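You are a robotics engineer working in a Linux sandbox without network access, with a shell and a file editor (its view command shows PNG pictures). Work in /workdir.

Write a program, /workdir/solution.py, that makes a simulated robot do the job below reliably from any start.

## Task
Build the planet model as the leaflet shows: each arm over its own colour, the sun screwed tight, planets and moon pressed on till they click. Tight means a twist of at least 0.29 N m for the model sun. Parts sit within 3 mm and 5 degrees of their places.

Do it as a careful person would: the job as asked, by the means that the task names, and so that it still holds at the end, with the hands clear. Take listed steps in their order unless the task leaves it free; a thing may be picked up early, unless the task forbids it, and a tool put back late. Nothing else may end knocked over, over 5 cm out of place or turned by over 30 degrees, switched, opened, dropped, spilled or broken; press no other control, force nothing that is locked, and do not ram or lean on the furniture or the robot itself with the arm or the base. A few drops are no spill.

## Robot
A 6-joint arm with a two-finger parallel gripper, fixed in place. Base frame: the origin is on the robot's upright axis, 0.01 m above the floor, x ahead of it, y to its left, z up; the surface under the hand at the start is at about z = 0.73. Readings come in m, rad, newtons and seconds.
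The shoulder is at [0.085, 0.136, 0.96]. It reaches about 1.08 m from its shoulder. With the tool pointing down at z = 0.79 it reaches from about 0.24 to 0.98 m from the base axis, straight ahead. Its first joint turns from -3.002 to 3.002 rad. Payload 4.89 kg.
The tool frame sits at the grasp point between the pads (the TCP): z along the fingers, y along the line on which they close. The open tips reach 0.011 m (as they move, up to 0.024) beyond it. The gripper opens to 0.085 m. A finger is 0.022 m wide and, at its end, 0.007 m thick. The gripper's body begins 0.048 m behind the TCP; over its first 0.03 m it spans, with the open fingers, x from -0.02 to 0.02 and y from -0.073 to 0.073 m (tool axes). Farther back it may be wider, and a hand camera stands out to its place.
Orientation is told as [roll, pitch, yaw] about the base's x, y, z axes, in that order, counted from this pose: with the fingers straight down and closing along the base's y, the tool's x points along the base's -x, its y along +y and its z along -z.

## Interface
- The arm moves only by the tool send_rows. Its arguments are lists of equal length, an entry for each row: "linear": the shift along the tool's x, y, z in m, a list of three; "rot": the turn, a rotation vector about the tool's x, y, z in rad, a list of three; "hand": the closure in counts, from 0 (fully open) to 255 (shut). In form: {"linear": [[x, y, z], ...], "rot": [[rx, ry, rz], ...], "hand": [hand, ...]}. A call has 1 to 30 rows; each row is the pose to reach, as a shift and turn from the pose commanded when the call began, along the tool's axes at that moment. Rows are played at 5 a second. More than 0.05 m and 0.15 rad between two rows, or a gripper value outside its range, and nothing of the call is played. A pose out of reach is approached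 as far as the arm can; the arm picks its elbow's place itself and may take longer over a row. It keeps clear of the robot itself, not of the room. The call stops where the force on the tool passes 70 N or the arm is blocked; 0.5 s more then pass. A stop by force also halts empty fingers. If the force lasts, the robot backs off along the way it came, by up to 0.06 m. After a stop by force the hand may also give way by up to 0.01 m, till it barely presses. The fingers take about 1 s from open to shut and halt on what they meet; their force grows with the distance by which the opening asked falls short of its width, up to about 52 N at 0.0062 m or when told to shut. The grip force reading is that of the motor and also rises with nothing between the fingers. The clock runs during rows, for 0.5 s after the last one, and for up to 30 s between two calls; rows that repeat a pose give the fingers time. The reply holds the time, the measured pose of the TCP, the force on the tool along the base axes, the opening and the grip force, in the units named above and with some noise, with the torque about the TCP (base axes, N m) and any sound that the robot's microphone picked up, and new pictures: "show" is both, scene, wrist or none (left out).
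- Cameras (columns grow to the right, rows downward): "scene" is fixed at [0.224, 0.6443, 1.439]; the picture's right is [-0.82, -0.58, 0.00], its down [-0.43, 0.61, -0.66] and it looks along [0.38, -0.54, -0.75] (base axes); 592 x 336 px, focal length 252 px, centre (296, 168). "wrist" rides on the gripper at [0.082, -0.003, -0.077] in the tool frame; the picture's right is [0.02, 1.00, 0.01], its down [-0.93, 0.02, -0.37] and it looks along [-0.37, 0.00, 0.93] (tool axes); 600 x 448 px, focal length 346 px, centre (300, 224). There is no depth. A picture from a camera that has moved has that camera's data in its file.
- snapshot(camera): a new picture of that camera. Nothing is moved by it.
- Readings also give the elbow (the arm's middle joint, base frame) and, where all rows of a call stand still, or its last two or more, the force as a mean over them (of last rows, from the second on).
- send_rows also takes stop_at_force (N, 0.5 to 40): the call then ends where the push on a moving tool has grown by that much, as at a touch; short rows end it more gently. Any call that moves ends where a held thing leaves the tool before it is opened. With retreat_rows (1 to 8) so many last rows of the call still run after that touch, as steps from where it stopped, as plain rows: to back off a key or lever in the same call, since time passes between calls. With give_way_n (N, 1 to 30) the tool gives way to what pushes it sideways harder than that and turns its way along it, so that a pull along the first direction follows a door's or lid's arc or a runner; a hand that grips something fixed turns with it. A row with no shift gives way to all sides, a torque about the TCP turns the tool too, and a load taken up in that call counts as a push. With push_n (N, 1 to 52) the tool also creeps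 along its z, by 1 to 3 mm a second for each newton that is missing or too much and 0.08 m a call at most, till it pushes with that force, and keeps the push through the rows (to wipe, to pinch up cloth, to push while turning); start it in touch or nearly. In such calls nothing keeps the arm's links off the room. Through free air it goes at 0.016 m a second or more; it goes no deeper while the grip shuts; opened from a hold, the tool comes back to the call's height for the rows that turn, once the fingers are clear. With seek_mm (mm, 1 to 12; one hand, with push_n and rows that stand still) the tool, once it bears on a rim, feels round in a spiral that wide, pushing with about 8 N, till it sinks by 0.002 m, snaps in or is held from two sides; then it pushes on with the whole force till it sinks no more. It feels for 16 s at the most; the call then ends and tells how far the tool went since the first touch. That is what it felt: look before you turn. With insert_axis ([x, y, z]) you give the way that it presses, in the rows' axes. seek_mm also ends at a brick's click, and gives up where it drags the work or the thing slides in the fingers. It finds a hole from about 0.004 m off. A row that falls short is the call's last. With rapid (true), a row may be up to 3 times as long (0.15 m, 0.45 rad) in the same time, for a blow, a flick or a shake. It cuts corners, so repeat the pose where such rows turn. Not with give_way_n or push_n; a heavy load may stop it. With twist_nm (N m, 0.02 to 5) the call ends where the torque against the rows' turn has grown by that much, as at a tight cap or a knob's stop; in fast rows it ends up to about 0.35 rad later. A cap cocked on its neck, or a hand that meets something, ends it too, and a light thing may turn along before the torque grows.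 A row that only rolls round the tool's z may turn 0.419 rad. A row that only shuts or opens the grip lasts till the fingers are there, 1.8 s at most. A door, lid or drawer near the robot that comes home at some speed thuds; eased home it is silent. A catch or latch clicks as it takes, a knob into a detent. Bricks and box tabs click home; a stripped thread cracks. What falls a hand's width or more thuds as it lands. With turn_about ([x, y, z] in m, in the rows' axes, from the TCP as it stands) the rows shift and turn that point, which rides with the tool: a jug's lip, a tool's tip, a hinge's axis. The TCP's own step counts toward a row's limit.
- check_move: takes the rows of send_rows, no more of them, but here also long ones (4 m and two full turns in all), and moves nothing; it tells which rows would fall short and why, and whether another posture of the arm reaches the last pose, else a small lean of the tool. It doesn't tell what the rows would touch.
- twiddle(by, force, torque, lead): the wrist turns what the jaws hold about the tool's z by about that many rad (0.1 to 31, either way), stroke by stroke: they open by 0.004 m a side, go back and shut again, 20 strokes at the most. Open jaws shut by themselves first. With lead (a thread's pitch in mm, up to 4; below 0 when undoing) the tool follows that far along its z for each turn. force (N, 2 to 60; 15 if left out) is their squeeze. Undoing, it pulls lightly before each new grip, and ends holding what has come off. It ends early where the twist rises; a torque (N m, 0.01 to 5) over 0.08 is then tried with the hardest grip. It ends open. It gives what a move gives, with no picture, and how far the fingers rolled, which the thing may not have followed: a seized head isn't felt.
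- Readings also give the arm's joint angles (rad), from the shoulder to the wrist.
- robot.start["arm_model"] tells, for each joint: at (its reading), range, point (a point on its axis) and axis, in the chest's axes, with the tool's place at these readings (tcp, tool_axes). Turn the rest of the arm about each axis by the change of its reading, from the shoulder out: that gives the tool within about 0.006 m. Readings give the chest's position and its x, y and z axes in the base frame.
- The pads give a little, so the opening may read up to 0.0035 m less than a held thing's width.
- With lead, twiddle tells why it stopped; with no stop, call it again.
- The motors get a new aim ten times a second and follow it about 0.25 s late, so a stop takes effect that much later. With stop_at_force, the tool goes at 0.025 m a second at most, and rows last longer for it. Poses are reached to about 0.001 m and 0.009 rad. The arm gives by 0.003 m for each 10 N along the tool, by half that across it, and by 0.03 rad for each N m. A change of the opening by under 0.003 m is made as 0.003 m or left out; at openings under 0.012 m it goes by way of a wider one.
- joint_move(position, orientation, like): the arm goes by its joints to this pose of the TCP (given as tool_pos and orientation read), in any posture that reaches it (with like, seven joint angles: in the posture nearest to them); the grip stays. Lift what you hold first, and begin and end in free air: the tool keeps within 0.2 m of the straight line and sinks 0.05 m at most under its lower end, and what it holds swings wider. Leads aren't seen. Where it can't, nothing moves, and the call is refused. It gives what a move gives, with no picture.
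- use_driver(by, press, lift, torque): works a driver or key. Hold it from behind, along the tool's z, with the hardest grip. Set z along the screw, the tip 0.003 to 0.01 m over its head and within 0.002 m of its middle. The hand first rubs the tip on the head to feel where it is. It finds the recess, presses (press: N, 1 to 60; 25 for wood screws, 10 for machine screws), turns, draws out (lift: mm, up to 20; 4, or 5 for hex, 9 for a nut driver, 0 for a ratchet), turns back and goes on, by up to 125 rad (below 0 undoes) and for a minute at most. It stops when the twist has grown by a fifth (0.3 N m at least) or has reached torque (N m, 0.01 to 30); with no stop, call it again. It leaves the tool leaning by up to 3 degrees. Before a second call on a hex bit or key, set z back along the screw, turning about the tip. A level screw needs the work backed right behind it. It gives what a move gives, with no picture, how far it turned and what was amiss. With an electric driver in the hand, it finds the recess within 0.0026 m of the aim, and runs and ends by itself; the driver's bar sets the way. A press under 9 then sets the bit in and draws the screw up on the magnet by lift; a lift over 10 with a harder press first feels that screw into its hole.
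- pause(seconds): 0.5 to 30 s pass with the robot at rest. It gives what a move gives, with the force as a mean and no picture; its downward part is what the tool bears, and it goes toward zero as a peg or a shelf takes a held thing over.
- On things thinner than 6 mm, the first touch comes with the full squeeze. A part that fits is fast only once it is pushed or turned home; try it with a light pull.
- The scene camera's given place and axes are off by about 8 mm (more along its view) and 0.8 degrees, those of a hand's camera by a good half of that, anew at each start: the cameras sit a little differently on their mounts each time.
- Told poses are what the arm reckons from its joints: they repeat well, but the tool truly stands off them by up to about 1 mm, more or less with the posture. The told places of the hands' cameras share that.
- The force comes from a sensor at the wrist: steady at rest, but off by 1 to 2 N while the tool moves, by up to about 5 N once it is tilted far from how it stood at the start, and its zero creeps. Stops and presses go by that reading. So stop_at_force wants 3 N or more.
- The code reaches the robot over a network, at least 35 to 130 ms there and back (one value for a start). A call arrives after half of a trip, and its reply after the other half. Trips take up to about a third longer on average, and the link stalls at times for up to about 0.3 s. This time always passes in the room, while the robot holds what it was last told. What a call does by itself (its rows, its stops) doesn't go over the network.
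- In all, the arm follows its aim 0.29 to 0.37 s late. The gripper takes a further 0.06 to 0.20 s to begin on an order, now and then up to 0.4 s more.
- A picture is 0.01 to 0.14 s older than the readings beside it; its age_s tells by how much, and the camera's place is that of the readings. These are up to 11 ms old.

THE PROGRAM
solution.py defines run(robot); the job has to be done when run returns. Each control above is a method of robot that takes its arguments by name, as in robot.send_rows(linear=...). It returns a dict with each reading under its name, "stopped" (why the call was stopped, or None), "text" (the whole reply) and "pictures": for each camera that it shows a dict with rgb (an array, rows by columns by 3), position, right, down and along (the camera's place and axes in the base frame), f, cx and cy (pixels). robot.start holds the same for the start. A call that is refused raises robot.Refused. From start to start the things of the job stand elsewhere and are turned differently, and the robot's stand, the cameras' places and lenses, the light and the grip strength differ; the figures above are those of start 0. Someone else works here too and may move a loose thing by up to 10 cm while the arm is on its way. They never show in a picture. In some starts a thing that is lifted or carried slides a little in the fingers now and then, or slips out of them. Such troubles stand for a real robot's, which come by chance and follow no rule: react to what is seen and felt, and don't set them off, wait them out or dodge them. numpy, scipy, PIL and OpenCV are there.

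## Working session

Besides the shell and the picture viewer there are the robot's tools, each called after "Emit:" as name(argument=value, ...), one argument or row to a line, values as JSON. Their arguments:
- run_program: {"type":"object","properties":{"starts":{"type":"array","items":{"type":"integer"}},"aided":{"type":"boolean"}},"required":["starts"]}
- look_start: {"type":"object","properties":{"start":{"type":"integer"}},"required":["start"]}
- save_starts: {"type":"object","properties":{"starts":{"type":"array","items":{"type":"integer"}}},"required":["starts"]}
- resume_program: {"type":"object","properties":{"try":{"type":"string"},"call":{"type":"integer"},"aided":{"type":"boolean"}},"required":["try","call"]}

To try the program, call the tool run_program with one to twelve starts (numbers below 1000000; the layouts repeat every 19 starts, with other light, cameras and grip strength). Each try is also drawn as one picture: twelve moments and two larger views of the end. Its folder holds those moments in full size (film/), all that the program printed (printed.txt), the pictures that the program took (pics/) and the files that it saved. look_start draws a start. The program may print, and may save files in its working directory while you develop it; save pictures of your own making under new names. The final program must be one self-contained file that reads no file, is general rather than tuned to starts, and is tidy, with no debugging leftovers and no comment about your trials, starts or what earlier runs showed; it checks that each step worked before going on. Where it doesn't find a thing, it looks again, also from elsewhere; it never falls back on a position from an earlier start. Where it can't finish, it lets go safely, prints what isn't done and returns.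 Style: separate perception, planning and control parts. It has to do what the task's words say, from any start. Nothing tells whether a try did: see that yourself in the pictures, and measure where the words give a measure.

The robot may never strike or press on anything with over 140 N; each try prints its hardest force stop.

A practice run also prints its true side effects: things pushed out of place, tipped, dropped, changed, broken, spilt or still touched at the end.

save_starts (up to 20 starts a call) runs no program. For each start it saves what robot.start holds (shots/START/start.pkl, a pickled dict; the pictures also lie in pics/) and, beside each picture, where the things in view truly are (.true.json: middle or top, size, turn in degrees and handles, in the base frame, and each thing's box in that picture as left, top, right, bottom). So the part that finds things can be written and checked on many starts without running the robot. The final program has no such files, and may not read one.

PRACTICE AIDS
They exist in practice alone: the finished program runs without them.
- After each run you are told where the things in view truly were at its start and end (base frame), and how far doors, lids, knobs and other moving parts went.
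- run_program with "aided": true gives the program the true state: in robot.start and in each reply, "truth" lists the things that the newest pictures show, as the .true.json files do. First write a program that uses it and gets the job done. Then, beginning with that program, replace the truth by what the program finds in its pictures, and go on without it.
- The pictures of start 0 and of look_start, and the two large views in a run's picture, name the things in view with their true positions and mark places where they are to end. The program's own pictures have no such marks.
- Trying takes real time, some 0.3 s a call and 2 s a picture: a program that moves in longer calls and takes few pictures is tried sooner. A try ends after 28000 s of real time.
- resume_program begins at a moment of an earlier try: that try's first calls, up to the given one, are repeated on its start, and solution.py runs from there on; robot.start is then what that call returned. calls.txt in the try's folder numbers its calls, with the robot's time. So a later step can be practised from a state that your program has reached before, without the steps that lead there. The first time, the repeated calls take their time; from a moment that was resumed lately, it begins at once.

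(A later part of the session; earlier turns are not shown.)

View /workdir/tmp/m.png

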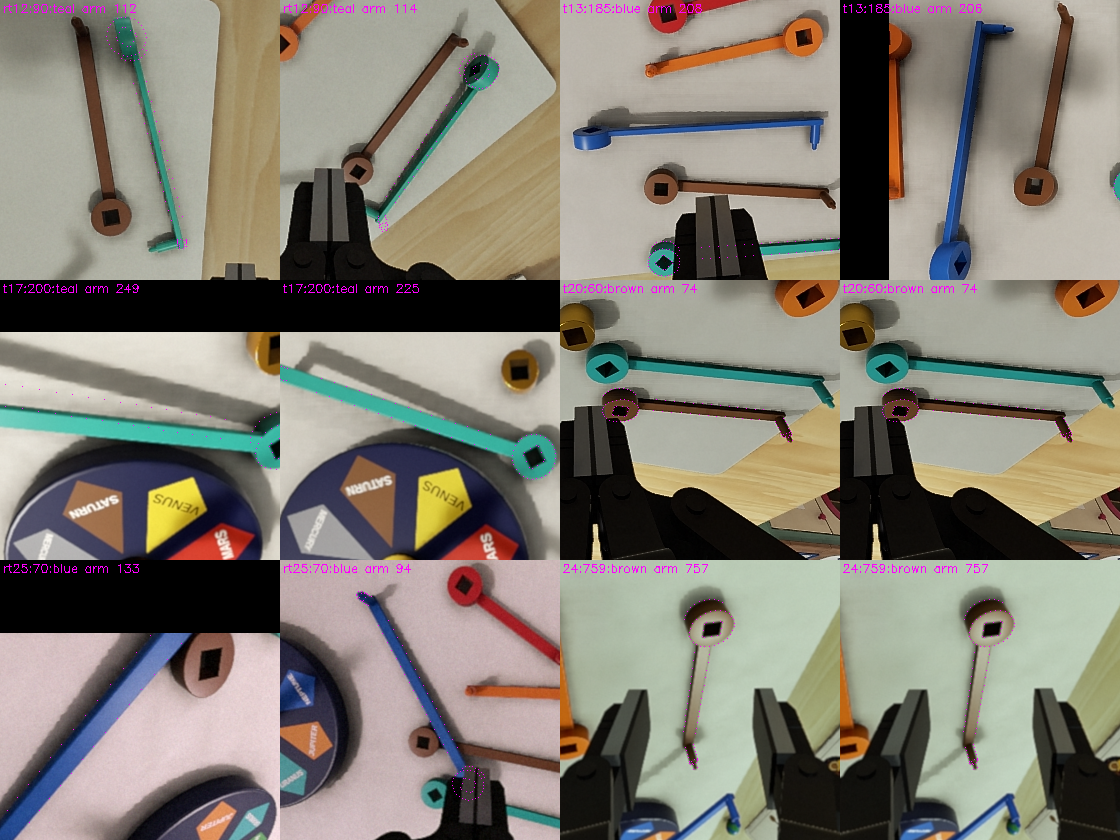

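```bash
cd /workdir && wc -l src/* && cat src/p1*.py src/p2*.py
```

```text
  118 src/p1_head.py
  177 src/p2_kit.py
  183 src/p3_view.py
  406 src/p4_find.py
  347 src/p5_plan.py
  305 src/p6_hand.py
  268 src/p7_job.py
 1804 total
"""Builds the planet model: arms and sleeve on the post, sun screwed tight, planets and moon pressed on."""
from collections import namedtuple
from copy import copy
from heapq import heapify, heappop, heappush
from itertools import islice, product

import cv2
import numpy as np
from scipy.ndimage import maximum_filter
from scipy.optimize import linear_sum_assignment
from scipy.spatial.transform import Rotation

# ======================================================================================================================
# Geometry helpers
# ======================================================================================================================

MM = 0.001
UP = np.array([0.0, 0.0, 1.0])


def norm(v):
    return np.linalg.norm(v, axis=-1)


def unit(v):
    v = np.asarray(v, float)
    return v / np.maximum(norm(v), 1e-12)[..., None]


def wrap(angle):
    return (angle + np.pi) % (2 * np.pi) - np.pi


def heading(angle):
    return np.stack([np.cos(angle), np.sin(angle), np.zeros_like(angle, float)], -1)


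def bearing(v):
    return np.arctan2(v[..., 1], v[..., 0])


def turn(vector):
    return cv2.Rodrigues(np.asarray(vector, float))[0]


def turn_vector(matrix):
    return Rotation.from_matrix(matrix).as_rotvec()


def swing(a, b):
    """The shortest turn vector that takes direction a to direction b."""
    axis = np.cross(a, b)
    return unit(axis) * np.arctan2(norm(axis), a @ b)


class Pose:
    """A frame: origin p, axes R and the scale of what is drawn in it."""

    def __init__(self, p, R=np.eye(3), scale=1.0):
        self.p, self.R, self.scale = np.array(p, float), R, scale

    def __call__(self, points):
        return self.p + self.scale * np.asarray(points) @ self.R.T

    def __matmul__(self, other):
        return Pose(self(other.p), self.R @ other.R, self.scale * other.scale)

    def local(self, points):
        return (points - self.p) @ self.R / self.scale

    def inverse(self):
        return Pose(self.local(np.zeros(3)), self.R.T, 1 / self.scale)

    def shifted(self, by):
        return Pose(self.p + by, self.R, self.scale)

    def turned(self, by, about=None):
        about = self.p if about is None else about
        return Pose(about + turn(by) @ (self.p - about), turn(by) @ self.R, self.scale)

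    def nudged(self, x):
        """Changed by seven numbers: shift, turn and growth."""
        return Pose(self.p + x[:3], turn(x[3:6]) @ self.R, self.scale * (1 + x[6]))

    @property
    def yaw(self):
        return bearing(self.R[:, 0])

    @property
    def tilt(self):
        return np.arccos(np.clip(self.R[2, 2], -1, 1))


HERE = Pose([0, 0, 0])


def line(a, b, count):
    """Points and tangents along a straight edge, its ends left out."""
    a, b = np.array(a, float), np.array(b, float)
    return np.hstack([a + np.outer(np.linspace(0.12, 0.88, count), b - a), np.tile(unit(b - a), (count, 1))])


def circle(centre, radius, count):
    """Points and tangents round a level circle."""
    angles = np.arange(count) * 2 * np.pi / count
    return np.hstack([np.asarray(centre) + radius * heading(angles), heading(angles + np.pi / 2)])


def polygon(corners, count):
    return np.vstack([line(a, b, count) for a, b in zip(corners, np.roll(corners, -1, 0))])


def level_grid(centre, half, cell, yaw=0.0):
    """A level grid of points; its columns run along the heading yaw."""
    u, v = np.meshgrid(*[np.arange(-int(h / cell), int(h / cell) + 1) * cell for h in np.broadcast_to(half, 2)])
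    return centre + u[..., None] * heading(yaw) + v[..., None] * heading(yaw + np.pi / 2)


# ======================================================================================================================
# The kit: nominal shapes, scaled to what the camera measures, and colours as shares of the board's white
# ======================================================================================================================

BOARD_HALF, BOARD_THICKNESS = np.array([427.8, 169.8]) * MM, 9.0 * MM
BOARD_CORNERS = np.array([[1, 1, 0], [-1, 1, 0], [-1, -1, 0], [1, -1, 0]]) * [*BOARD_HALF, 0]
PEGS, PEG_RADIUS = np.array(list(product((219, 292, 365), (-10, 58, 126), [7.4]))) * MM, 6.7 * MM
LEAFLET_CORNERS = np.array([[-210, 0, 0], [210, 0, 0], [210, 187, 263], [-210, 187, 263]]) * MM
STAND_RADIUS, STAND_TOP = 89.5 * MM, 19.6 * MM
COLLAR_TOP, POST_TOP = 25.4 * MM, 149.8 * MM
KITE = np.array([[19.9, 0, 19.6], [66.6, -19.45, 19.6], [84.3, 0, 19.6], [66.6, 19.45, 19.6]]) * MM
SECTORS = [turn(UP * k * np.pi / 4) for k in range(8)]
KITE_EDGES = np.vstack([polygon(KITE @ sector.T, 6) for sector in SECTORS])
HUB_HEIGHT, HOLE_HALF = 11.65 * MM, 5.85 * MM
BAR_HALF, BAR_HEIGHT = 4.8 * MM, 3.8 * MM
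RISER_RADIUS, RISER_TOP, PIN_RADIUS, PIN_TOP = 3.7 * MM, 21.4 * MM, 1.8 * MM, 28.2 * MM


def flanks(foot, radius, height, eye, count):
    """The two sides of an upright cylinder."""
    side = unit(np.cross(UP, eye - foot)) * radius
    return np.vstack([line(foot + s, foot + s + UP * height, count) for s in (side, -side)])


def bar_outline(a, b, eye):
    """The two outermost of a flat bar's four long edges."""
    side = unit(np.cross(UP, b - a)) * BAR_HALF
    offsets = sorted((s + UP * z for s in (side, -side) for z in (0, BAR_HEIGHT)), key=np.cross(b - a, eye - a).dot)
    return np.vstack([line(a + s, b + s, int(3 + norm(b - a) / 0.012)) for s in offsets[::3]])


def pin_outline(foot, eye):
    return np.vstack([flanks(foot + UP * BAR_HEIGHT, RISER_RADIUS, RISER_TOP - BAR_HEIGHT, eye, 5),
                      circle(foot + UP * RISER_TOP, RISER_RADIUS, 8),
                      flanks(foot + UP * RISER_TOP, PIN_RADIUS, PIN_TOP - RISER_TOP, eye, 2)])


def beads(points, radius):
    """Spheres, as rows of x, y, z and radius: the form in which the planner sees things."""
    points = np.reshape(points, (-1, 3))
    return np.column_stack([points, np.full(len(points), radius)])


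# Where a part can be held: a point, the width there, how far the finger tips go past it, the hand's yaws and pitches.
Handle = namedtuple("Handle", "point width depths angles")
FROM_ABOVE = np.radians(list(product(range(0, 360, 10), range(-48, 49, 6))))
FROM_BELOW = np.radians(list(product((90, -90), (127, 133, -127, -133))))


class Sleeve:
    """A hub with a square hole. Its frame lies in the middle of its underside."""

    def __init__(self, name, colour, radius, height, hole_turn=0.0):
        self.name, self.colour, self.radius, self.height = name, np.array(colour), radius, height
        self.rim = circle(np.zeros(3), radius, 28)
        self.hole = polygon(heading(hole_turn + np.pi / 4 * np.arange(1, 8, 2)) * HOLE_HALF * 2 ** 0.5, 3)
        self.foot, self.face = 0.0, height
        self.handles = [Handle(UP * height, 2 * radius, height - np.array([1.3, 3.3, 5.3, 7.0]) * MM, FROM_ABOVE)]
        self.limb = beads([], 0)
        self.body = np.vstack([beads(circle(UP * z, radius - 5 * MM, 10)[:, :3], 5 * MM)
                               for z in (5 * MM, height - 5 * MM)])

    def outline(self, eye):
        """The end that faces the eye, with its hole, and the near part of the other end's rim."""
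        far, near = np.outer([0, self.height][::1 if eye[2] > self.height / 2 else -1], np.eye(6)[2])
        seen = (unit(self.rim[:, :3]) * unit(eye - self.rim[:, :3])).sum(1) * self.height > 2 * MM
        return np.vstack([self.rim + near, self.hole + near, self.rim[seen] + far])

    def patch(self, eye):
        """Points that show the part's own colour."""
        return circle(UP * self.height * np.clip(0.5 + unit(eye)[2], 0, 1), 0.78 * self.radius, 20)[:, :3]

    def features(self, eye):
        """Outlines, each with its patch, all of which have to show."""
        return [(Sleeve.outline(self, eye), self.patch(eye))]


class Arm(Sleeve):
    """A hub with a bar along x that carries one or two pins."""

    def __init__(self, name, colour, hole_turn, *pins):
        super().__init__(name, colour, 14.4 * MM, HUB_HEIGHT, np.radians(hole_turn))
        self.pins = np.array([[x, y, 0] for x, y in pins]) * MM
        self.bars = list(zip([heading(0.0) * self.radius, *self.pins], self.pins))
        self.spine = np.linspace(*self.bars[0], 20) + UP * BAR_HEIGHT
        along = [np.linspace(a, b, int(norm(b - a) / 0.006)) + UP * BAR_HEIGHT / 2 for a, b in self.bars]
        upright = [np.linspace(pin + UP * 0.006, pin + UP * (PIN_TOP - RISER_RADIUS), 4) for pin in self.pins]
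        sides = [bar + s * unit(np.cross(UP, bar[-1] - bar[0])) for bar in along for s in (-3 * MM, 3 * MM)]
        self.limb = np.vstack([beads(np.vstack(sides), BAR_HEIGHT / 2), beads(upright, RISER_RADIUS)])
        self.body = np.vstack([self.body, self.limb])
        self.risers = np.vstack([np.linspace(pin + UP * 0.01, pin + UP * RISER_TOP, 5) for pin in self.pins])
        self.handles += [Handle(point, 2 * RISER_RADIUS, [4 * MM, 2 * MM], FROM_BELOW) for point in self.risers]

    def limb_features(self, eye):
        return [(np.vstack([bar_outline(a, b, eye) for a, b in self.bars]), self.spine),
                (np.vstack([pin_outline(pin, eye) for pin in self.pins]), self.risers)]

    def limb_outline(self, eye):
        return np.vstack([outline for outline, _ in self.limb_features(eye)])

    def outline(self, eye):
        return np.vstack([super().outline(eye), self.limb_outline(eye)])

    def features(self, eye):
        return super().features(eye) + self.limb_features(eye)


class Ball:
    """A ball that stands on a neck round its hole. Its frame lies in its middle; the neck ends at z = -foot."""

    def __init__(self, name, colour, radius, foot, neck_radius=4.2, hole_radius=2.1):
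        self.name, self.colour, self.radius = name, np.array(colour), radius * MM
        self.foot, self.face, self.neck_radius, self.hole_radius = foot * MM, 0.0, neck_radius * MM, hole_radius * MM
        depths = np.array([8, 6, 4.5] if radius > 20 else [6, 4.5, 3]) * MM
        self.handles = [Handle(np.zeros(3), 2 * self.radius, depths, FROM_ABOVE)]
        self.body, self.limb = beads(np.zeros(3), self.radius), beads([], 0)
        rim = np.hypot(self.neck_radius, self.foot)
        self.fallen_tilt = np.arccos(self.foot / rim) + np.arccos(min((self.radius - 0.5 * MM) / rim, 0.95))

    def outline(self, eye):
        rim = circle(np.zeros(3), self.radius * (1 + 0.5 * self.radius ** 2 / (eye @ eye)), 36)
        return (rim.reshape(-1, 3) @ turn(swing(UP, unit(eye))).T).reshape(-1, 6)

    def patch(self, eye):
        """Points towards the top, where the light is most even."""
        middle = unit(unit(eye) + UP)
        ring = circle(np.zeros(3), middle[2] ** 2, 12)[:, :3] @ turn(swing(UP, middle)).T
        return self.radius * unit(np.vstack([middle + ring * spread for spread in (0.37, 0.66, 1.0)]))

    def features(self, eye):
        return [(self.outline(eye), self.patch(eye))]


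class RingedBall(Ball):
    """Saturn, which is seen and held by its ring. Its frame lies in the middle of the ring."""

    def __init__(self, name, colour, radius, foot, ball_radius):
        super().__init__(name, colour, radius, foot)
        self.body = np.vstack([beads(UP * (ball_radius + 2 - foot) * MM, ball_radius * MM),
                               beads(circle(np.zeros(3), self.radius - 2 * MM, 24)[:, :3], 2 * MM)])

    def outline(self, eye):
        rim = circle(np.zeros(3), self.radius, 48)
        rim[:, 2] = -1.3 * MM * np.sign(eye[2] * (rim[:, :2] @ eye[:2] - self.radius ** 2))
        return rim

    def patch(self, eye):
        return circle(np.zeros(3), 0.82 * self.radius, 24)[:, :3]


# The leaflet's order: the arms from the bottom up, the sleeve, the sun, the large planets, then the small ones.
ARMS = [Arm("blue arm", (0.24, 0.47, 0.92), 45, (184.9, 0)),
        Arm("teal arm", (0.28, 0.82, 0.83), 45, (165.4, 0)),
        Arm("brown arm", (0.58, 0.39, 0.26), 0, (143.9, 0)),
        Arm("orange arm", (1.00, 0.58, 0.23), 0, (120.6, 0)),
        Arm("red arm", (0.87, 0.23, 0.21), 0, (99.2, 0)),
        Arm("green arm", (0.31, 0.74, 0.33), 0, (81.7, 0), (81.7, -33.4)),
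        Arm("yellow arm", (0.99, 0.89, 0.28), 45, (64.3, 0)),
        Arm("grey arm", (0.61, 0.61, 0.63), 45, (48.9, 0))]
SQUARE_ARM = ARMS[2]  # its hole lies square to its bar, so its field faces a side of the post
SLEEVE = Sleeve("sleeve", (0.59, 0.43, 0.12), 11.5 * MM, 17.5 * MM)
SUN = Ball("sun", (1.01, 0.85, 0.24), 23.2, 21.7, neck_radius=11.6, hole_radius=3.65)
# Each planet with the number of its arm and of its pin on that arm.
PLANETS = {Ball("Jupiter", (0.92, 0.64, 0.39), 18.1, 19.7): (3, 0),
           RingedBall("Saturn", (1.04, 0.97, 0.78), 25.2, 21.0, 15.0): (2, 0),
           Ball("Uranus", (0.50, 0.84, 0.85), 12.95, 14.1): (1, 0),
           Ball("Neptune", (0.26, 0.41, 0.80), 12.2, 14.0): (0, 0),
           Ball("moon", (0.89, 0.89, 0.88), 7.7, 8.1): (5, 1),
           Ball("Mercury", (0.58, 0.57, 0.56), 8.6, 9.5): (7, 0),
           Ball("Venus", (0.95, 0.89, 0.50), 10.6, 11.5): (6, 0),
           Ball("Earth", (0.24, 0.49, 0.53), 10.7, 12.5): (5, 0),
           Ball("Mars", (0.80, 0.30, 0.22), 8.95, 10.1): (4, 0)}
PARTS = [*ARMS, SLEEVE, SUN, *PLANETS]
STAND_BODY = np.vstack([beads(circle(UP * STAND_TOP / 2, r * MM, r // 2)[:, :3], STAND_TOP / 2) for r in (20, 50, 80)]
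                       + [beads(np.linspace(UP * COLLAR_TOP, UP * (POST_TOP - 6 * MM), 16), 6 * MM)])
```

```bash
cd /workdir && cat src/p3*.py
```

```text
# ======================================================================================================================
# Perception
# ======================================================================================================================

def edge_field(image):
    """Per pixel, the direction of the colour edge as a doubled angle's cosine and sine; near zero where it is faint."""
    dx, dy = (np.nan_to_num(cv2.Sobel(image, -1, *order, scale=1 / 8)) for order in ((1, 0), (0, 1)))
    xx, yy, xy = ((a * b) @ np.ones(3, "f4") for a, b in ((dx, dx), (dy, dy), (dx, dy)))
    return np.dstack([xx - yy, 2 * xy]) / (xx + yy + 0.013 ** 2)[..., None]


def sample(image, pixels):
    """The image's values at these pixels; NaN outside it."""
    rows = pixels.reshape(len(pixels), -1, 2).astype("f4")
    found = cv2.remap(image, rows, None, cv2.INTER_LINEAR, borderValue=(np.nan,) * 3)
    return found.reshape(pixels.shape[:-1] + image.shape[2:])


class View:
    """A picture and where it was taken from. The mount corrects the camera's told pose."""

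    def __init__(self, picture, mount=HERE, hidden=()):
        self.image = cv2.GaussianBlur(picture["rgb"].astype("f4") / 255, (0, 0), 0.6)
        self.f, self.middle = picture["f"], np.array([picture["cx"], picture["cy"]]) - 0.5
        u, _, vt = np.linalg.svd(np.array([picture["right"], picture["down"], picture["along"]]).T)
        self.told = Pose(picture["position"], u @ vt)
        self.camera = self.told @ mount
        for corners in hidden:
            cv2.fillConvexPoly(self.image, cv2.convexHull(self.project(corners).round().astype("i4")), (np.nan,) * 3)
        self.field = edge_field(self.image)
        self.white = np.ones(3, "f4")

    def project(self, points):
        d = self.camera.local(points)
        return self.middle + self.f * d[..., :2] / np.maximum(d[..., 2:], 0.01)

    def colours(self, points):
        """The colours seen at these points; NaN where they are out of the picture or behind the fingers."""
        return sample(self.image, self.project(points))

    def shows(self, outline, pose):
        """Which points of an outline are in sight."""
        return np.isfinite(self.colours(pose(outline[:, :3]))[:, 0])

    def trace(self, outline, pose):
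        """An outline's pixels and normals."""
        pixels = self.project(pose(outline[..., :3]))
        ahead = self.project(pose(outline[..., :3] + 1e-4 * outline[..., 3:]))
        return pixels, unit(ahead - pixels)[..., ::-1] * [1, -1]

    def support(self, outline, pose):
        """For each point of an outline: 1 where an edge runs along it, -1 where one runs across."""
        pixels, normals = self.trace(outline, pose)
        return np.nan_to_num(sample(self.field, pixels) * heading(2 * bearing(normals))[..., :2]).sum(-1)

    def edges(self, outline, pose, reach):
        """For each point of an outline, the strongest edge within reach pixels: its pixel, normal and strength."""
        pixels, normals = self.trace(outline, pose)
        steps = np.arange(-reach - 1, reach + 1.01, 0.5)
        profile = sample(self.image, pixels[:, None] + steps[:, None] * normals[:, None])
        slope = norm(profile[:, 2:] - profile[:, :-2])
        peaks = np.where((slope[:, 1:-1] >= slope[:, 2:]) & (slope[:, 1:-1] > slope[:, :-2]), slope[:, 1:-1], 0)
        best = peaks.argmax(1)
        a, b, c = (np.nan_to_num(slope[np.arange(len(best)), best + k]) for k in range(3))
        offset = steps[best + 2] + 0.25 * np.clip((a - c) / np.minimum(a - 2 * b + c, -1e-6), -1, 1)
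        return pixels + offset[:, None] * normals, normals, peaks.max(1)


def slack(xy=0.0, z=0.0, tilt=0.0, yaw=0.0, size=0.0):
    """How far a fit may be expected to change a pose, in the order of Pose.nudged."""
    return np.array([xy, xy, z, tilt, tilt, yaw, size])


def robust_step(misfit, x, spread, tolerance):
    """One Gauss-Newton step that ignores misfits well beyond the tolerance and keeps x within about its spread."""
    free = np.flatnonzero(spread)
    start = misfit(x)
    slopes = np.stack([(misfit(x + 1e-6 * e) - start) / 1e-6 for e in np.eye(len(x))[free]], 1)
    step = np.zeros(len(free))
    for width in tolerance * np.array([2, 1.5, 1, 1]):
        weighted = slopes.T / (1 + ((start + slopes @ step) / width) ** 2) ** 2
        step = -np.linalg.solve(weighted @ slopes + np.diag(spread[free] ** -2.0),
                                weighted @ start + x[free] / spread[free] ** 2)
    return x + step @ np.eye(len(x))[free]


def match_edges(view, outline, pose, reach):
    """Pairs an outline with the picture's edges; returns a function that gives their distances for any pose."""
    pixels, normals, strength = view.edges(outline, pose, reach)
    clear = strength > 0.025
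    points, pixels, normals = outline[clear, :3], pixels[clear], normals[clear]
    return lambda other: ((view.project(other(points)) - pixels) * normals).sum(1)


def fit(outline, pose, views, spread, reaches=(4, 2.5, 1.5)):
    """Moves the pose until outline(eye) lies on the pictures' edges. Returns it and the share of edges that agree."""
    x = np.zeros(7)
    for reach in reaches:
        now = pose.nudged(x)
        outlines = [outline(now.local(view.camera.p)) for view in views]
        matches = [match_edges(view, edges, now, reach) for view, edges in zip(views, outlines)]

        def misfit(y):
            trial = pose.nudged(y)
            return np.concatenate([match(trial) for match in matches])

        x = robust_step(misfit, x, spread, reach / 2)
    shown = sum(max(view.shows(edges, now).sum(), 0.3 * len(edges)) for view, edges in zip(views, outlines))
    return pose.nudged(x), np.exp(-(misfit(x) / 0.8) ** 2).sum() / shown


def spot_stand(view, centre, half, cell):
    """Searches a level area for the dark disc with its eight fields. Returns a score and a rough pose."""
    grid = level_grid(centre + UP * STAND_TOP, half, cell)
    light = view.colours(grid).max(-1)
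    n = int((STAND_RADIUS + 0.015) / cell)
    middle, best = 4 * n + 2, (0.0, None)
    for yaw in np.arange(9) * np.pi / 36:
        model = np.full((2 * middle, 2 * middle), 0.7, "f4")
        cv2.circle(model, (middle, middle), int(4 * STAND_RADIUS / cell), 0.15, -1)
        for sector in SECTORS:
            corners = (KITE @ (turn(UP * yaw) @ sector).T)[:, :2]
            cv2.fillConvexPoly(model, np.round(middle + 4 * corners / cell).astype("i4"), 0.6)
        model = cv2.resize(model, (2 * n + 1, 2 * n + 1), interpolation=cv2.INTER_AREA)
        match = cv2.matchTemplate(np.nan_to_num(light, nan=0.4), model, cv2.TM_CCOEFF_NORMED)
        _, score, _, (column, row) = cv2.minMaxLoc(match * np.isfinite(light[n:-n, n:-n]))
        if score > best[0]:
            best = score, Pose(grid[row + n, column + n] - UP * STAND_TOP, turn(UP * yaw))
    return best


def sight_stand(view, guess):
    """The stand's pose as this one view shows it near the guess, or None."""
    score, rough = spot_stand(view, guess.p, 0.25, 0.002)
    if score < 0.3:
        return None
    rough = Pose(rough.p, guess.R @ turn(UP * wrap(8 * (rough.yaw - guess.yaw)) / 8), guess.scale)
    pose, agreement = fit(lambda eye: KITE_EDGES, rough, [view], slack(0.01, 0, 0.03, 0.1, 0.05), (5, 4, 2.5, 1.5))
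    return pose if agreement > 0.55 else None


def calibrate(views, sightings):
    """Fits the stand's pose and the wrist camera's mount together, from several sightings of the coloured fields."""
    spread = np.concatenate([slack(0.05, 0.05, 0, 0.2, 0.1), slack(0.015, 0.02, 0.03, 0.03)])
    matches = [match_edges(view, KITE_EDGES, pose, 1.5) for view, pose in zip(views, sightings)]
    guess = Pose(sightings[0].p, turn(UP * sightings[0].yaw), sightings[0].scale)

    def misfit(y):
        for view in views:
            view.camera = view.told @ Pose(y[7:10], turn(y[10:13]))
        return np.concatenate([match(guess.nudged(y[:7])) for match in matches])

    x = np.zeros(14)
    for tolerance in (30, 10, 3, 1, 0.7):
        x = robust_step(misfit, x, spread, tolerance)
    return guess.nudged(x[:7]), Pose(x[7:10], turn(x[10:13])), np.mean(abs(misfit(x)) < 0.8)


def find_board(views, stand):
    """The pose of the white board's top, from views that show the stand on it."""
    cell = 0.005
    grid = level_grid(stand.p, 0.7, cell)
    votes = np.zeros(grid.shape[:2], "f4")
    for view in views:
        around = view.colours(stand(circle([0, 0, 0], STAND_RADIUS + 0.035, 90)[:, :3]))
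        if np.isfinite(around).mean() > 0.5:
            ratio = np.log((view.colours(grid) + 0.01) / (np.nanmedian(around, 0) + 0.01))
            tint = norm(ratio - ratio.mean(-1, keepdims=True))
            votes += np.nan_to_num(np.clip((0.11 - tint) / 0.05, -1, 1))
    votes, n, best = np.clip(votes, -1, 1), len(grid) // 2, (-np.inf, None)
    inner = tuple(int(2 * round(h * stand.scale / cell) + 1) for h in BOARD_HALF)
    for degrees in range(180):
        turned = cv2.warpAffine(votes, cv2.getRotationMatrix2D((n, n), degrees, 1), votes.shape)
        score = (2 * cv2.boxFilter(turned, -1, inner, normalize=False)
                 - cv2.boxFilter(turned, -1, (inner[0] + 12, inner[1] + 12), normalize=False))
        _, top, _, (column, row) = cv2.minMaxLoc(score[n - 30:n + 31, n - 24:n + 25])
        if top > best[0]:
            axes = turn(UP * np.radians(degrees))
            best = top, Pose(stand.p + axes @ [column - 24, row - 30, 0] * cell, axes, stand.scale)
    return max((best[1], best[1].turned(UP * np.pi)), key=lambda board: board.R[:, 1] @ board.p)
```

```bash
cd /workdir && cat src/p4*.py
```

```text
SLOPES = np.linspace(-0.7, 0.7, 15)


def least_score(part):
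    """The score from which a part counts as seen; pale ones stand out less from the board."""
    return 0.19 if norm(part.colour - 1) < 0.3 else 0.25


def board_white(view, board):
    """The colour of the lit board in this view, or None if too little of it shows."""
    colours = view.colours(board(level_grid(np.zeros(3), BOARD_HALF - 0.01, 0.01))).reshape(-1, 3)
    colours = colours[np.isfinite(colours[:, 0])]
    if len(colours) < 40:
        return None
    return np.median(colours[colours.min(1) >= np.percentile(colours.min(1), 60)], 0)


def mean_colour(colours):
    return np.nansum(colours, 0) / max(np.isfinite(colours[:, 0]).sum(), 1)


def colour_misfit(colours, expected):
    """How unlike the expected colour these white-balanced colours are; 1 is an ordinary deviation."""
    def parts(c):
        total = c.sum(-1) + 0.1
        return (c @ np.array([[1, 0.5], [-1, 0.5], [0, -1]])) / total[..., None], np.log(total)

    (tint, light), (own_tint, own_light) = parts(colours), parts(expected)
    return np.hypot(norm(tint - own_tint) / (0.03 + 0.2 * norm(own_tint)),
                    (light - own_light) / (0.3 + norm(own_tint)))


def colour_match(colours, expected):
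    return np.nan_to_num(1 / (1 + (colour_misfit(colours, expected) / 2) ** 2))


def roundness(image, radius):
    """For each pixel, how well the edges round it form a circle of this radius."""
    offsets = level_grid(np.zeros(3), radius + 2, 1)
    ring = np.exp(-(norm(offsets) - radius) ** 2)
    kernels = heading(2 * bearing(offsets)) * (ring / ring.sum())[..., None]
    field = edge_field(image)
    return sum(cv2.filter2D(field[..., k], -1, kernels[..., k]) for k in range(2))


def likely_spots(part, view, board, centre, reach):
    """The places within reach of the centre where this view shows something of the part's size and colour."""
    cell = part.radius * board.scale / 6
    grid = level_grid(np.array([*centre[:2], board.p[2] + (part.foot + part.face) * board.scale]), reach, cell)
    image = view.colours(grid) / view.white
    distance = norm(level_grid(np.zeros(3), 6, 1))
    patch = (distance < 4.5) if type(part) is Ball else (distance > 3.7) & (distance < 5.5)
    colours = cv2.filter2D(np.nan_to_num(image), -1, patch / patch.sum()).clip(0)
    score = (roundness(image, 6) * colour_match(colours, part.colour)).astype("f4")
    nearby = (abs(board.local(grid)[..., :2]) < BOARD_HALF + 0.2).all(-1)
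    rows, columns = np.nonzero((score == cv2.dilate(score, np.ones((9, 9)))) & (score > 0.15) & nearby)
    return [(score[r, c], grid[r, c], view) for r, c in zip(rows, columns)]


def ground(board, points, margin=0.0):
    """The height of the board, widened by the margin, or of the table under these points."""
    beside = (abs(board.local(points)[..., :2]) > BOARD_HALF + margin).any(-1)
    return board.p[2] - beside * BOARD_THICKNESS * board.scale


def first_poses(part, spot, view, board):
    """The ways in which the part could lie if the view shows it at this spot."""
    ray = (spot - view.camera.p) / (spot - view.camera.p)[2]
    for lift in (0, -BOARD_THICKNESS, BOARD_THICKNESS):
        pose = Pose(spot + ray * lift - UP * part.face * board.scale, scale=board.scale)
        if not isinstance(part, Sleeve):
            yield pose
        elif lift <= 0:
            yield pose.turned(UP * best_turn(part, pose, view))
    if isinstance(part, RingedBall):
        middle = spot + ray * (ground(board, spot) + 0.9 * part.foot - spot[2])
        yield from (Pose(middle, turn(0.65 * sector[0]), board.scale) for sector in SECTORS)


def colour_blobs(part, views, board, taken, centre, reach):
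    """The points in space, outside the spheres taken, at which the views agree best on a lump of the part's colour."""
    cell = part.radius / 2.5
    area = (board.p, BOARD_HALF + 0.16) if centre is None else (np.append(centre[:2], board.p[2]), reach)
    grid = level_grid(*area, cell, board.yaw)
    heights = np.arange(-0.004, 0.09, 1.5 * cell)
    votes, voters = np.zeros((2, len(heights), *grid.shape[:2]))
    for view in views:
        match = colour_match(view.image / view.white, part.colour).astype("f4")
        size = view.f * part.radius * view.camera.R[2, 2] / (board.p[2] - view.camera.p[2])
        lumps = cv2.GaussianBlur(match, (0, 0), 0.55 * size) - cv2.GaussianBlur(match, (0, 0), 1.3 * size)
        lumps[np.isnan(view.image[..., 0])] = np.nan
        near = norm(grid[..., :2] - view.camera.p[:2]) < 0.35
        for k, height in enumerate(heights):
            vote = sample(lumps, view.project(grid + UP * height))
            votes[k] += np.nan_to_num(vote) * near
            voters[k] += np.isfinite(vote) * near
    votes /= voters + 1
    peaks = np.argwhere((votes == maximum_filter(votes, 7)) & (votes > 0.03))
    points = (grid[row, column] + UP * heights[k] for k, row, column in sorted(peaks, key=lambda i: -votes[tuple(i)]))
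    return islice((point for point in points if gap_between(beads(point, 0), taken) > MM), 6)


def tumbled_poses(part, middle, views, scale):
    """The ways in which a part that has fallen could lie with the middle of its hub or ball at this point."""
    views = sorted((view for view in views if np.isfinite(view.colours(middle[None])).all()),
                   key=lambda view: norm(view.camera.p - middle))[:4]
    if not views:
        return []
    if isinstance(part, Arm):
        scores = [sum(bar_contrast(part, middle, view, slope) for view in views) for slope in SLOPES]
        slope, degrees = np.unravel_index(np.argmax(scores), np.shape(scores))
        along = turn(UP * np.radians(degrees)) @ turn([0, -SLOPES[slope], 0])
        raised = turn([0, -(HUB_HEIGHT - BAR_HEIGHT) / part.pins[0, 0] * 0.7, 0])
        attitudes = [along @ turn([roll, 0, 0]) @ raised for roll in np.arange(12) * np.pi / 6]
    elif part is SLEEVE:
        upright = turn(UP * best_turn(part, Pose(middle - UP * part.face / 2), views[0]))
        attitudes = [upright] + [turn(heading(k * np.pi / 8) * np.pi / 2) for k in range(8)]
    else:
        attitudes = [np.eye(3)] + [turn(0.6 * sector[0]) for sector in SECTORS if isinstance(part, RingedBall)]
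    turns = 0.0 if type(part) is Ball else 0.1
    return [fit(part.outline, Pose(middle, axes, scale) @ Pose(-UP * part.face / 2), views,
                slack(0.004, 0.005, turns, turns), (9, 6))[0] for axes in attitudes]


def limb_support(arm, pose, view):
    return view.support(arm.limb_outline(pose.local(view.camera.p)), pose).sum()


def bar_contrast(arm, hub, view, slope=0.0):
    """For each degree round the hub at this point, how plainly a bar of the hub's colour runs that way."""
    ways = circle(UP * np.sin(slope), np.cos(slope), 360)[:, None, None, :3]
    across = np.array([[-1.8], [-0.4], [0.4], [1.8]]) * BAR_HALF * unit(np.cross(ways, view.camera.p - hub))
    own = mean_colour(view.colours(circle(hub + UP * 4 * MM, 0.75 * arm.radius, 20)[:, :3]))
    colours = view.colours(hub + arm.spine[1::2, :1, None] * ways + across)
    return colour_match(colours / view.white, own / view.white).mean(1) @ [-1, 1, 1, -1]


def best_turn(part, pose, view):
    """The heading in which the view shows an arm's bar, or the sides of the sleeve's hole."""
    if isinstance(part, Arm):
        rough = np.radians(bar_contrast(part, pose(UP * 0.8 * BAR_HEIGHT), view).argmax())
        return max(rough + np.linspace(-0.012, 0.012, 13) / part.pins[0, 0],
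                   key=lambda angle: limb_support(part, pose.turned(UP * angle), view))
    angles = np.radians(np.arange(0, 90, 3))
    corners = heading(angles[:, None] + np.pi / 4 * np.arange(1, 8, 2)) * 1.15 * HOLE_HALF + UP * part.height
    return angles[np.argmin(np.nansum(view.colours(pose(corners)), (1, 2)))]


def views_of(part, pose, views, most=4):
    """The nearest views that show most of the part or, of an arm, its hub and some of its bar."""
    def shown(view):
        features = part.features(pose.local(view.camera.p))
        return all(view.shows(outline, pose).mean() > share for (outline, _), share in zip(features, (0.75, 0.1)))

    return list(islice(filter(shown, sorted(views, key=lambda view: norm(view.camera.p - pose.p))), most))


def likeness(part, pose, views, features=None):
    """How well the views' edges and colours agree with all features of the part at this pose, from 0 to 1."""
    def score(view, outline, patch):
        shown = view.shows(outline, pose)
        edges = view.support(outline, pose).sum() / max(shown.sum(), 5)
        colour = colour_match(mean_colour(view.colours(pose(patch))) / view.white, part.colour)
        return max(edges, 0) * colour * shown.mean(), shown.mean()

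    pose = Pose(pose.p, scale=pose.scale) if type(part) is Ball else pose
    scores, weights = np.sum([[score(view, *feature) for feature in (features or part.features)(pose.local(view.camera.p))]
                              for view in views], 0).T
    return np.prod((scores + 0.01) / (weights + 0.05)) ** (1 / len(scores))


def measure(part, pose, views):
    """Refines the pose of a part that lies about. Returns it with a score from 0 to 1."""
    views = views_of(part, pose, views)
    if not views:
        return pose, 0.0
    turns = 0.0 if type(part) is Ball else 0.1
    for _ in range(1 if type(part) is Ball else 2):
        pose, agreement = fit(part.outline, pose, views, slack(0.004, 0.003, turns, turns))
    return pose, np.sqrt(agreement) * likeness(part, pose, views) * (0.8 if len(views) == 1 else 1)


def measure_resting(part, pose, views, board, taken):
    """Like measure, with a lower score for a pose that rests neither on the ground nor on the spheres taken."""
    pose, score = measure(part, pose, views)
    body = body_at(part, pose)
    hover = np.min(body[:, 2] - body[:, 3] - ground(board, body[:, :3]) + 0.04 * norm(part.body[:, :2]))
    afloat = max(-0.002 - hover, 0) if hover < 0.012 else min(hover - 0.012, max(gap_between(body, taken) - 0.008, 0.001))
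    return pose, score / (1 + (afloat / 0.004) ** 2)


def candidates(part, views, board, taken, centre, reach):
    """Scored poses for the part, from around the centre or else from below each view."""
    def scored(poses):
        return [measure_resting(part, pose, views, board, taken) for pose in poses]

    def best():
        return max([score for _, score in found], default=0)

    spots = [spot for view in views
             for spot in likely_spots(part, view, board, view.camera.p if centre is None else centre, reach)]
    tried, found = [], []
    for strength, spot, view in sorted(spots, key=lambda s: -s[0]):
        if len(tried) == 10 or strength < 0.6 * best():
            break
        if sum(norm(spot - other) < part.radius for other in tried) < 3 and gap_between(beads(spot, 0), taken) > 0:
            tried.append(spot)
            found += scored(first_poses(part, spot, view, board))
    if views and best() < 2 * least_score(part):
        for middle in colour_blobs(part, views, board, taken, centre, reach):
            found += scored(tumbled_poses(part, middle, views, board.scale)) if best() < 2 * least_score(part) else []
    return found


def body_at(part, pose):
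    return np.column_stack([pose(part.body[:, :3]), part.body[:, 3] * pose.scale])


def gap_between(a, b):
    """The smallest distance between two sets of spheres."""
    return np.min(norm(a[:, None, :3] - b[:, :3]) - a[:, None, 3] - b[:, 3], initial=np.inf)


def locate(parts, views, board, taken, centre=None, reach=0.3, guesses=()):
    """Finds the parts, each in a place of its own and outside the spheres that are taken."""
    scored = [(part, *measure_resting(part, pose, views, board, taken)) for part, pose in guesses]
    plain = [part for part, _, score in scored if score > 2 * least_score(part)]
    scored += [(part, *result) for part in parts if part not in plain
               for result in candidates(part, views, board, taken, centre, reach)]
    found = {}
    for part, pose, score in sorted(scored, key=lambda s: -s[2]):
        if score > least_score(part) and part not in found and gap_between(body_at(part, pose), taken) > -0.005:
            found[part] = pose
            taken = np.vstack([taken, body_at(part, pose)])
    return found


def best_match(parts, pose, views):
    """Which of these parts close views show at this pose, by looks and by size."""
    def score(part):
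        sized, _ = fit(part.outline, pose, views, slack(0.003, 0.003, size=0.1))
        return measure(part, pose, views)[1] / (1 + ((sized.scale / pose.scale - 1) / 0.06) ** 2)

    return max(parts, key=score)


def neck_ways(ball):
    """The directions in which a resting ball's neck can point; the first is straight down."""
    return np.vstack([-UP] + [circle(-UP * np.cos(tilt), np.sin(tilt), int(72 * np.sin(tilt)) + 1)[:, :3]
                              for tilt in np.arange(ball.fallen_tilt, 3.1, np.radians(5))])


def neck_evidence(ball, pose, view, ways):
    """Log odds for each way the neck could point: its rim shows, its hole is dark, it breaks the ball's outline."""
    def seen(points):
        return np.log(view.colours(pose(points)) + 0.03)

    def flat(vectors):
        return vectors - (vectors @ towards)[..., None] * towards

    def edge(points, tangents):
        return view.support(np.concatenate([points, tangents], -1), pose)

    towards = unit(view.camera.p - pose.p)
    pose, _ = fit(ball.outline, Pose(pose.p, scale=pose.scale), [view], slack(MM, MM), (2, 1.5))
    facing, side, end = ways @ towards, unit(np.cross(ways, towards) + 1e-9), ball.foot * ways[:, None]
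    spokes = heading((np.arange(16) + 0.5) * np.pi / 8)[:, :2] @ np.stack([side, np.cross(ways, side)], 1)
    rim, along = end + ball.neck_radius * spokes, np.cross(ways[:, None], spokes)
    across, outward = 0.5 * MM * unit(np.cross(along, towards)), unit(flat(rim))
    beyond = (norm(flat(rim)) - ball.radius) / MM
    shown = (((facing[:, None] > 0) | (spokes @ towards > 0)) & ((beyond > 0) | (rim @ towards > 0))
             ) * np.clip(abs(beyond) - 0.4, 0, 1) * norm(flat(along))
    contrast = np.tanh(np.nan_to_num(norm(seen(rim + across) - seen(rim - across))) / 0.3)
    unbroken = (beyond > 0) * edge(ball.radius * outward, np.cross(towards, outward))
    hole, lip = (seen(end + share * ball.hole_radius * spokes).mean(-1) for share in (0.52, 1.7))
    darkness = np.tanh(np.nan_to_num(np.sort(lip, 1)[:, :10].mean(1) - hole.mean(1), nan=0.15).clip(0) / 0.5)
    return ((shown * (1.25 * contrast * edge(rim, along) - 0.55 * unbroken - 0.4)).sum(1)
            + np.clip((facing - 0.15) / 0.4, 0, 1) * (4.3 * darkness - 2.2))


def orient_ball(ball, pose, views, board):
    """Turns a ball's pose to the way its neck points. In doubt, also returns the side from which to look again."""
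    ways = neck_ways(ball)
    scores = sum(neck_evidence(ball, pose, view, ways) for view in views) + 2.2 * (ways[:, 2] == ways[1, 2])
    higher = ((pose.p[2] - ground(board, pose.p)) / pose.scale - (ball.foot + ball.radius) / 2) / MM + 0.5
    scores[0] += 5.5 + 7 * np.clip(higher * (ball.foot - ball.radius) / MM, -1, 1) * (abs(higher) < 3)
    best = scores.argmax()
    nearby = ways @ ways[best] > 0.92
    rival = np.where(nearby, -np.inf, scores).argmax()
    way = unit(np.exp(scores - scores[best])[nearby] @ ways[nearby]) if best else -UP
    return Pose(pose.p, turn(swing(-UP, way)), pose.scale), ways[best or rival] if scores[best] < scores[rival] + 5 else None


def paper(view, points):
    """1 where the view shows something white or grey at these points, -1 where it shows something else."""
    ratio = np.log((view.colours(points) + 0.01) / (view.white + 0.01))
    tint = norm(ratio - ratio.mean(-1, keepdims=True))
    return np.clip(np.minimum((0.11 - tint) / 0.05, (ratio.mean(-1) + 0.9) / 0.3), -1, 1)


def find_leaflet(views, board):
    """The pose of the leaflet that leans beyond the board, or None."""
    edge = polygon(LEAFLET_CORNERS, 9)
    edge = edge[edge[:, 2] < 0.2]
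    inward = 0.008 * np.cross(unit(np.cross([1, 0, 0], LEAFLET_CORNERS[2] - LEAFLET_CORNERS[1])), edge[:, 3:])
    feet = board(level_grid(np.array([0, BOARD_HALF[1] + 0.1, -BOARD_THICKNESS]), (0.3, 0.11), 0.008)).reshape(-1, 1, 3)
    best = 0.25 * len(edge), None
    for yaw in np.radians(np.arange(-20, 21, 2.5)):
        axes = board.R @ turn(UP * yaw)
        steps = np.array([paper(view, feet + (edge[:, :3] + inward) @ axes.T)
                          - paper(view, feet + (edge[:, :3] - inward) @ axes.T) for view in views])
        scores = (np.nansum(steps, 0) / (np.isfinite(steps).sum(0) + 1)).sum(-1)
        if scores.max() > best[0]:
            best = scores.max(), Pose(feet[scores.argmax(), 0], axes, board.scale)
    return best[1]


def refine_board(board, views):
    """Fits the board to its edges, slid and turned so that its ends and its pegs lie where they are seen."""
    def fitted(pose):
        return fit(lambda eye: edges, pose, views, slack(0.02, 0, 0, 0.03), (16, 12, 8, 4, 2))[0]

    edges = polygon(BOARD_CORNERS, 40)
    marks = np.vstack([edges[edges[:, 3] == 0]] + [circle(peg, PEG_RADIUS, 12) for peg in PEGS])
    slides = np.outer(np.arange(-250, 251) * MM, np.eye(6)[0])
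    board, best = fitted(board), (-np.inf, None)
    for pose in (board, board.turned(UP * np.pi)):
        scores = sum(view.support(marks + slides[:, None], pose).sum(1) for view in views)
        if scores.max() > best[0]:
            best = scores.max(), pose @ Pose(slides[scores.argmax(), :3])
    return fitted(best[1])


def read_sectors(views, stand):
    """For each arm, the number of the stand's field that has its colour."""
    patch = np.array([[32, 0], [50, 9], [50, -9], [65, 13], [65, -13]]) @ np.eye(2, 3) * MM + UP * STAND_TOP
    colours = np.array([view.colours(stand([patch @ sector.T for sector in SECTORS])) / view.white for view in views])
    votes = [colour_match(colours, arm.colour).sum((0, 2)) for arm in ARMS]
    return dict(zip(ARMS, linear_sum_assignment(votes, maximize=True)[1]))


def track_stand(stand, view):
    """The stand's pose, measured again from near where it was; None if it isn't there."""
    pose, agreement = fit(lambda eye: KITE_EDGES, stand, [view], slack(0.003, 0, 0, 0.03), (5, 3, 2, 1.5))
    return pose if agreement > 0.45 else None


def confirm(part, pose, view):
    """A loose part's pose, corrected by this last view before the grip; None if it is no longer there."""
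    found, _ = fit(part.outline, pose, [view], slack(MM, 0, 0, 0.01 * isinstance(part, Sleeve)))
    return found if likeness(part, found, [view]) > 0.7 * least_score(part) else None


def measure_held(part, pose, tool, view, carried):
    """The pose of the part between the fingers. If it was carried, it may have slid down the pads or swung."""
    across = tool.R[:, 1]
    ahead = unit(np.cross(across, UP))
    pads = Pose(pose.p, np.column_stack([ahead, across, np.cross(ahead, across)]))
    view = copy(view)
    view.camera = pads.inverse() @ view.camera
    shifts, turns = ([0.3, 0.3, 5], [0.005, 0.1, 0.05]) if carried else ([1.5, 1, 0], [0.02, 0.01, 0.03])
    spread = np.array([*np.multiply(shifts, MM), *np.multiply(turns, type(part) is not Ball), 0.03])
    best, least = fit(part.outline, pads.inverse() @ pose, [view], spread, (5, 3, 2, 1.5))
    least += 0.1
    for sunk, swung in product((0, 0.003, 0.006) * carried, (-spread[4], spread[4])):
        guess = (pads.inverse() @ pose).shifted(-UP * sunk).turned([0, swung, 0])
        other, agreement = fit(part.outline, guess, [view], spread, (10, 7, 5, 3, 2, 1.5))
        if agreement > least:
            best, least = other, agreement
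    return pads @ Pose(best.p, best.R, pose.scale)


def measure_limb(arm, pose, view, drop=0.0):
    """An arm's pose on the post, which may hang up to drop higher than its seat; None if it doesn't show."""
    tries = [pose.shifted(UP * z).turned(UP * yaw) for z in np.arange(0, drop + MM, 0.002) for yaw in (-0.025, 0, 0.025)]
    pose = max(tries, key=lambda other: limb_support(arm, other, view))
    pose, _ = fit(arm.limb_outline, pose, [view], slack(0.3 * MM, 0.1 * drop, 0.3 * drop, 0.03), (5, 3, 2, 1.5))
    colours = view.colours(pose(arm.spine)) / view.white
    return pose if np.sort(colour_match(colours, arm.colour))[-6:].mean() > 0.5 else None


def measure_pin(arm, pin, seat, view):
    """The top of the riser under one of an arm's pins; None if it doesn't show."""
    pose = measure_limb(arm, seat, view)
    if pose is None:
        return None
    pose, agreement = fit(lambda eye: pin_outline(arm.pins[pin], eye), pose, [view], slack(0.7 * MM), (2.5, 1.5, 1.5))
    return pose(arm.pins[pin] + UP * RISER_TOP) if agreement > 0.3 else None


def shows_mounted(part, seat, drop, view):
    """Whether the view shows the part at its seat or, for an arm, up to drop above it."""
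    if isinstance(part, Arm):
        pose = measure_limb(part, seat, view, drop)
        return pose is not None and abs(wrap(pose.yaw - seat.yaw)) < 0.08
    pose, _ = fit(part.outline, seat, [view], slack(0.003), (10, 6, 3, 1.5))
    return likeness(part, pose, [view]) > 0.7 * least_score(part) and norm(pose.p - seat.p) < 0.008


def locate_on_peg(part, seat, peg, views):
    """The pose of a part that hangs on a peg of this length above its seat, or None."""
    guesses = [Pose(seat.p + UP * z, scale=seat.scale) for z in np.arange(0, peg, 0.004)]
    if isinstance(part, Sleeve):
        guesses = [pose.turned(UP * best_turn(part, pose, view)) for pose in guesses for view in views[:2]]
    pose, score = max((measure(part, pose, views) for pose in guesses), key=lambda found: found[1])
    return pose if score > 1.3 * least_score(part) and norm(pose.p[:2] - seat.p[:2]) < 0.006 else None
```

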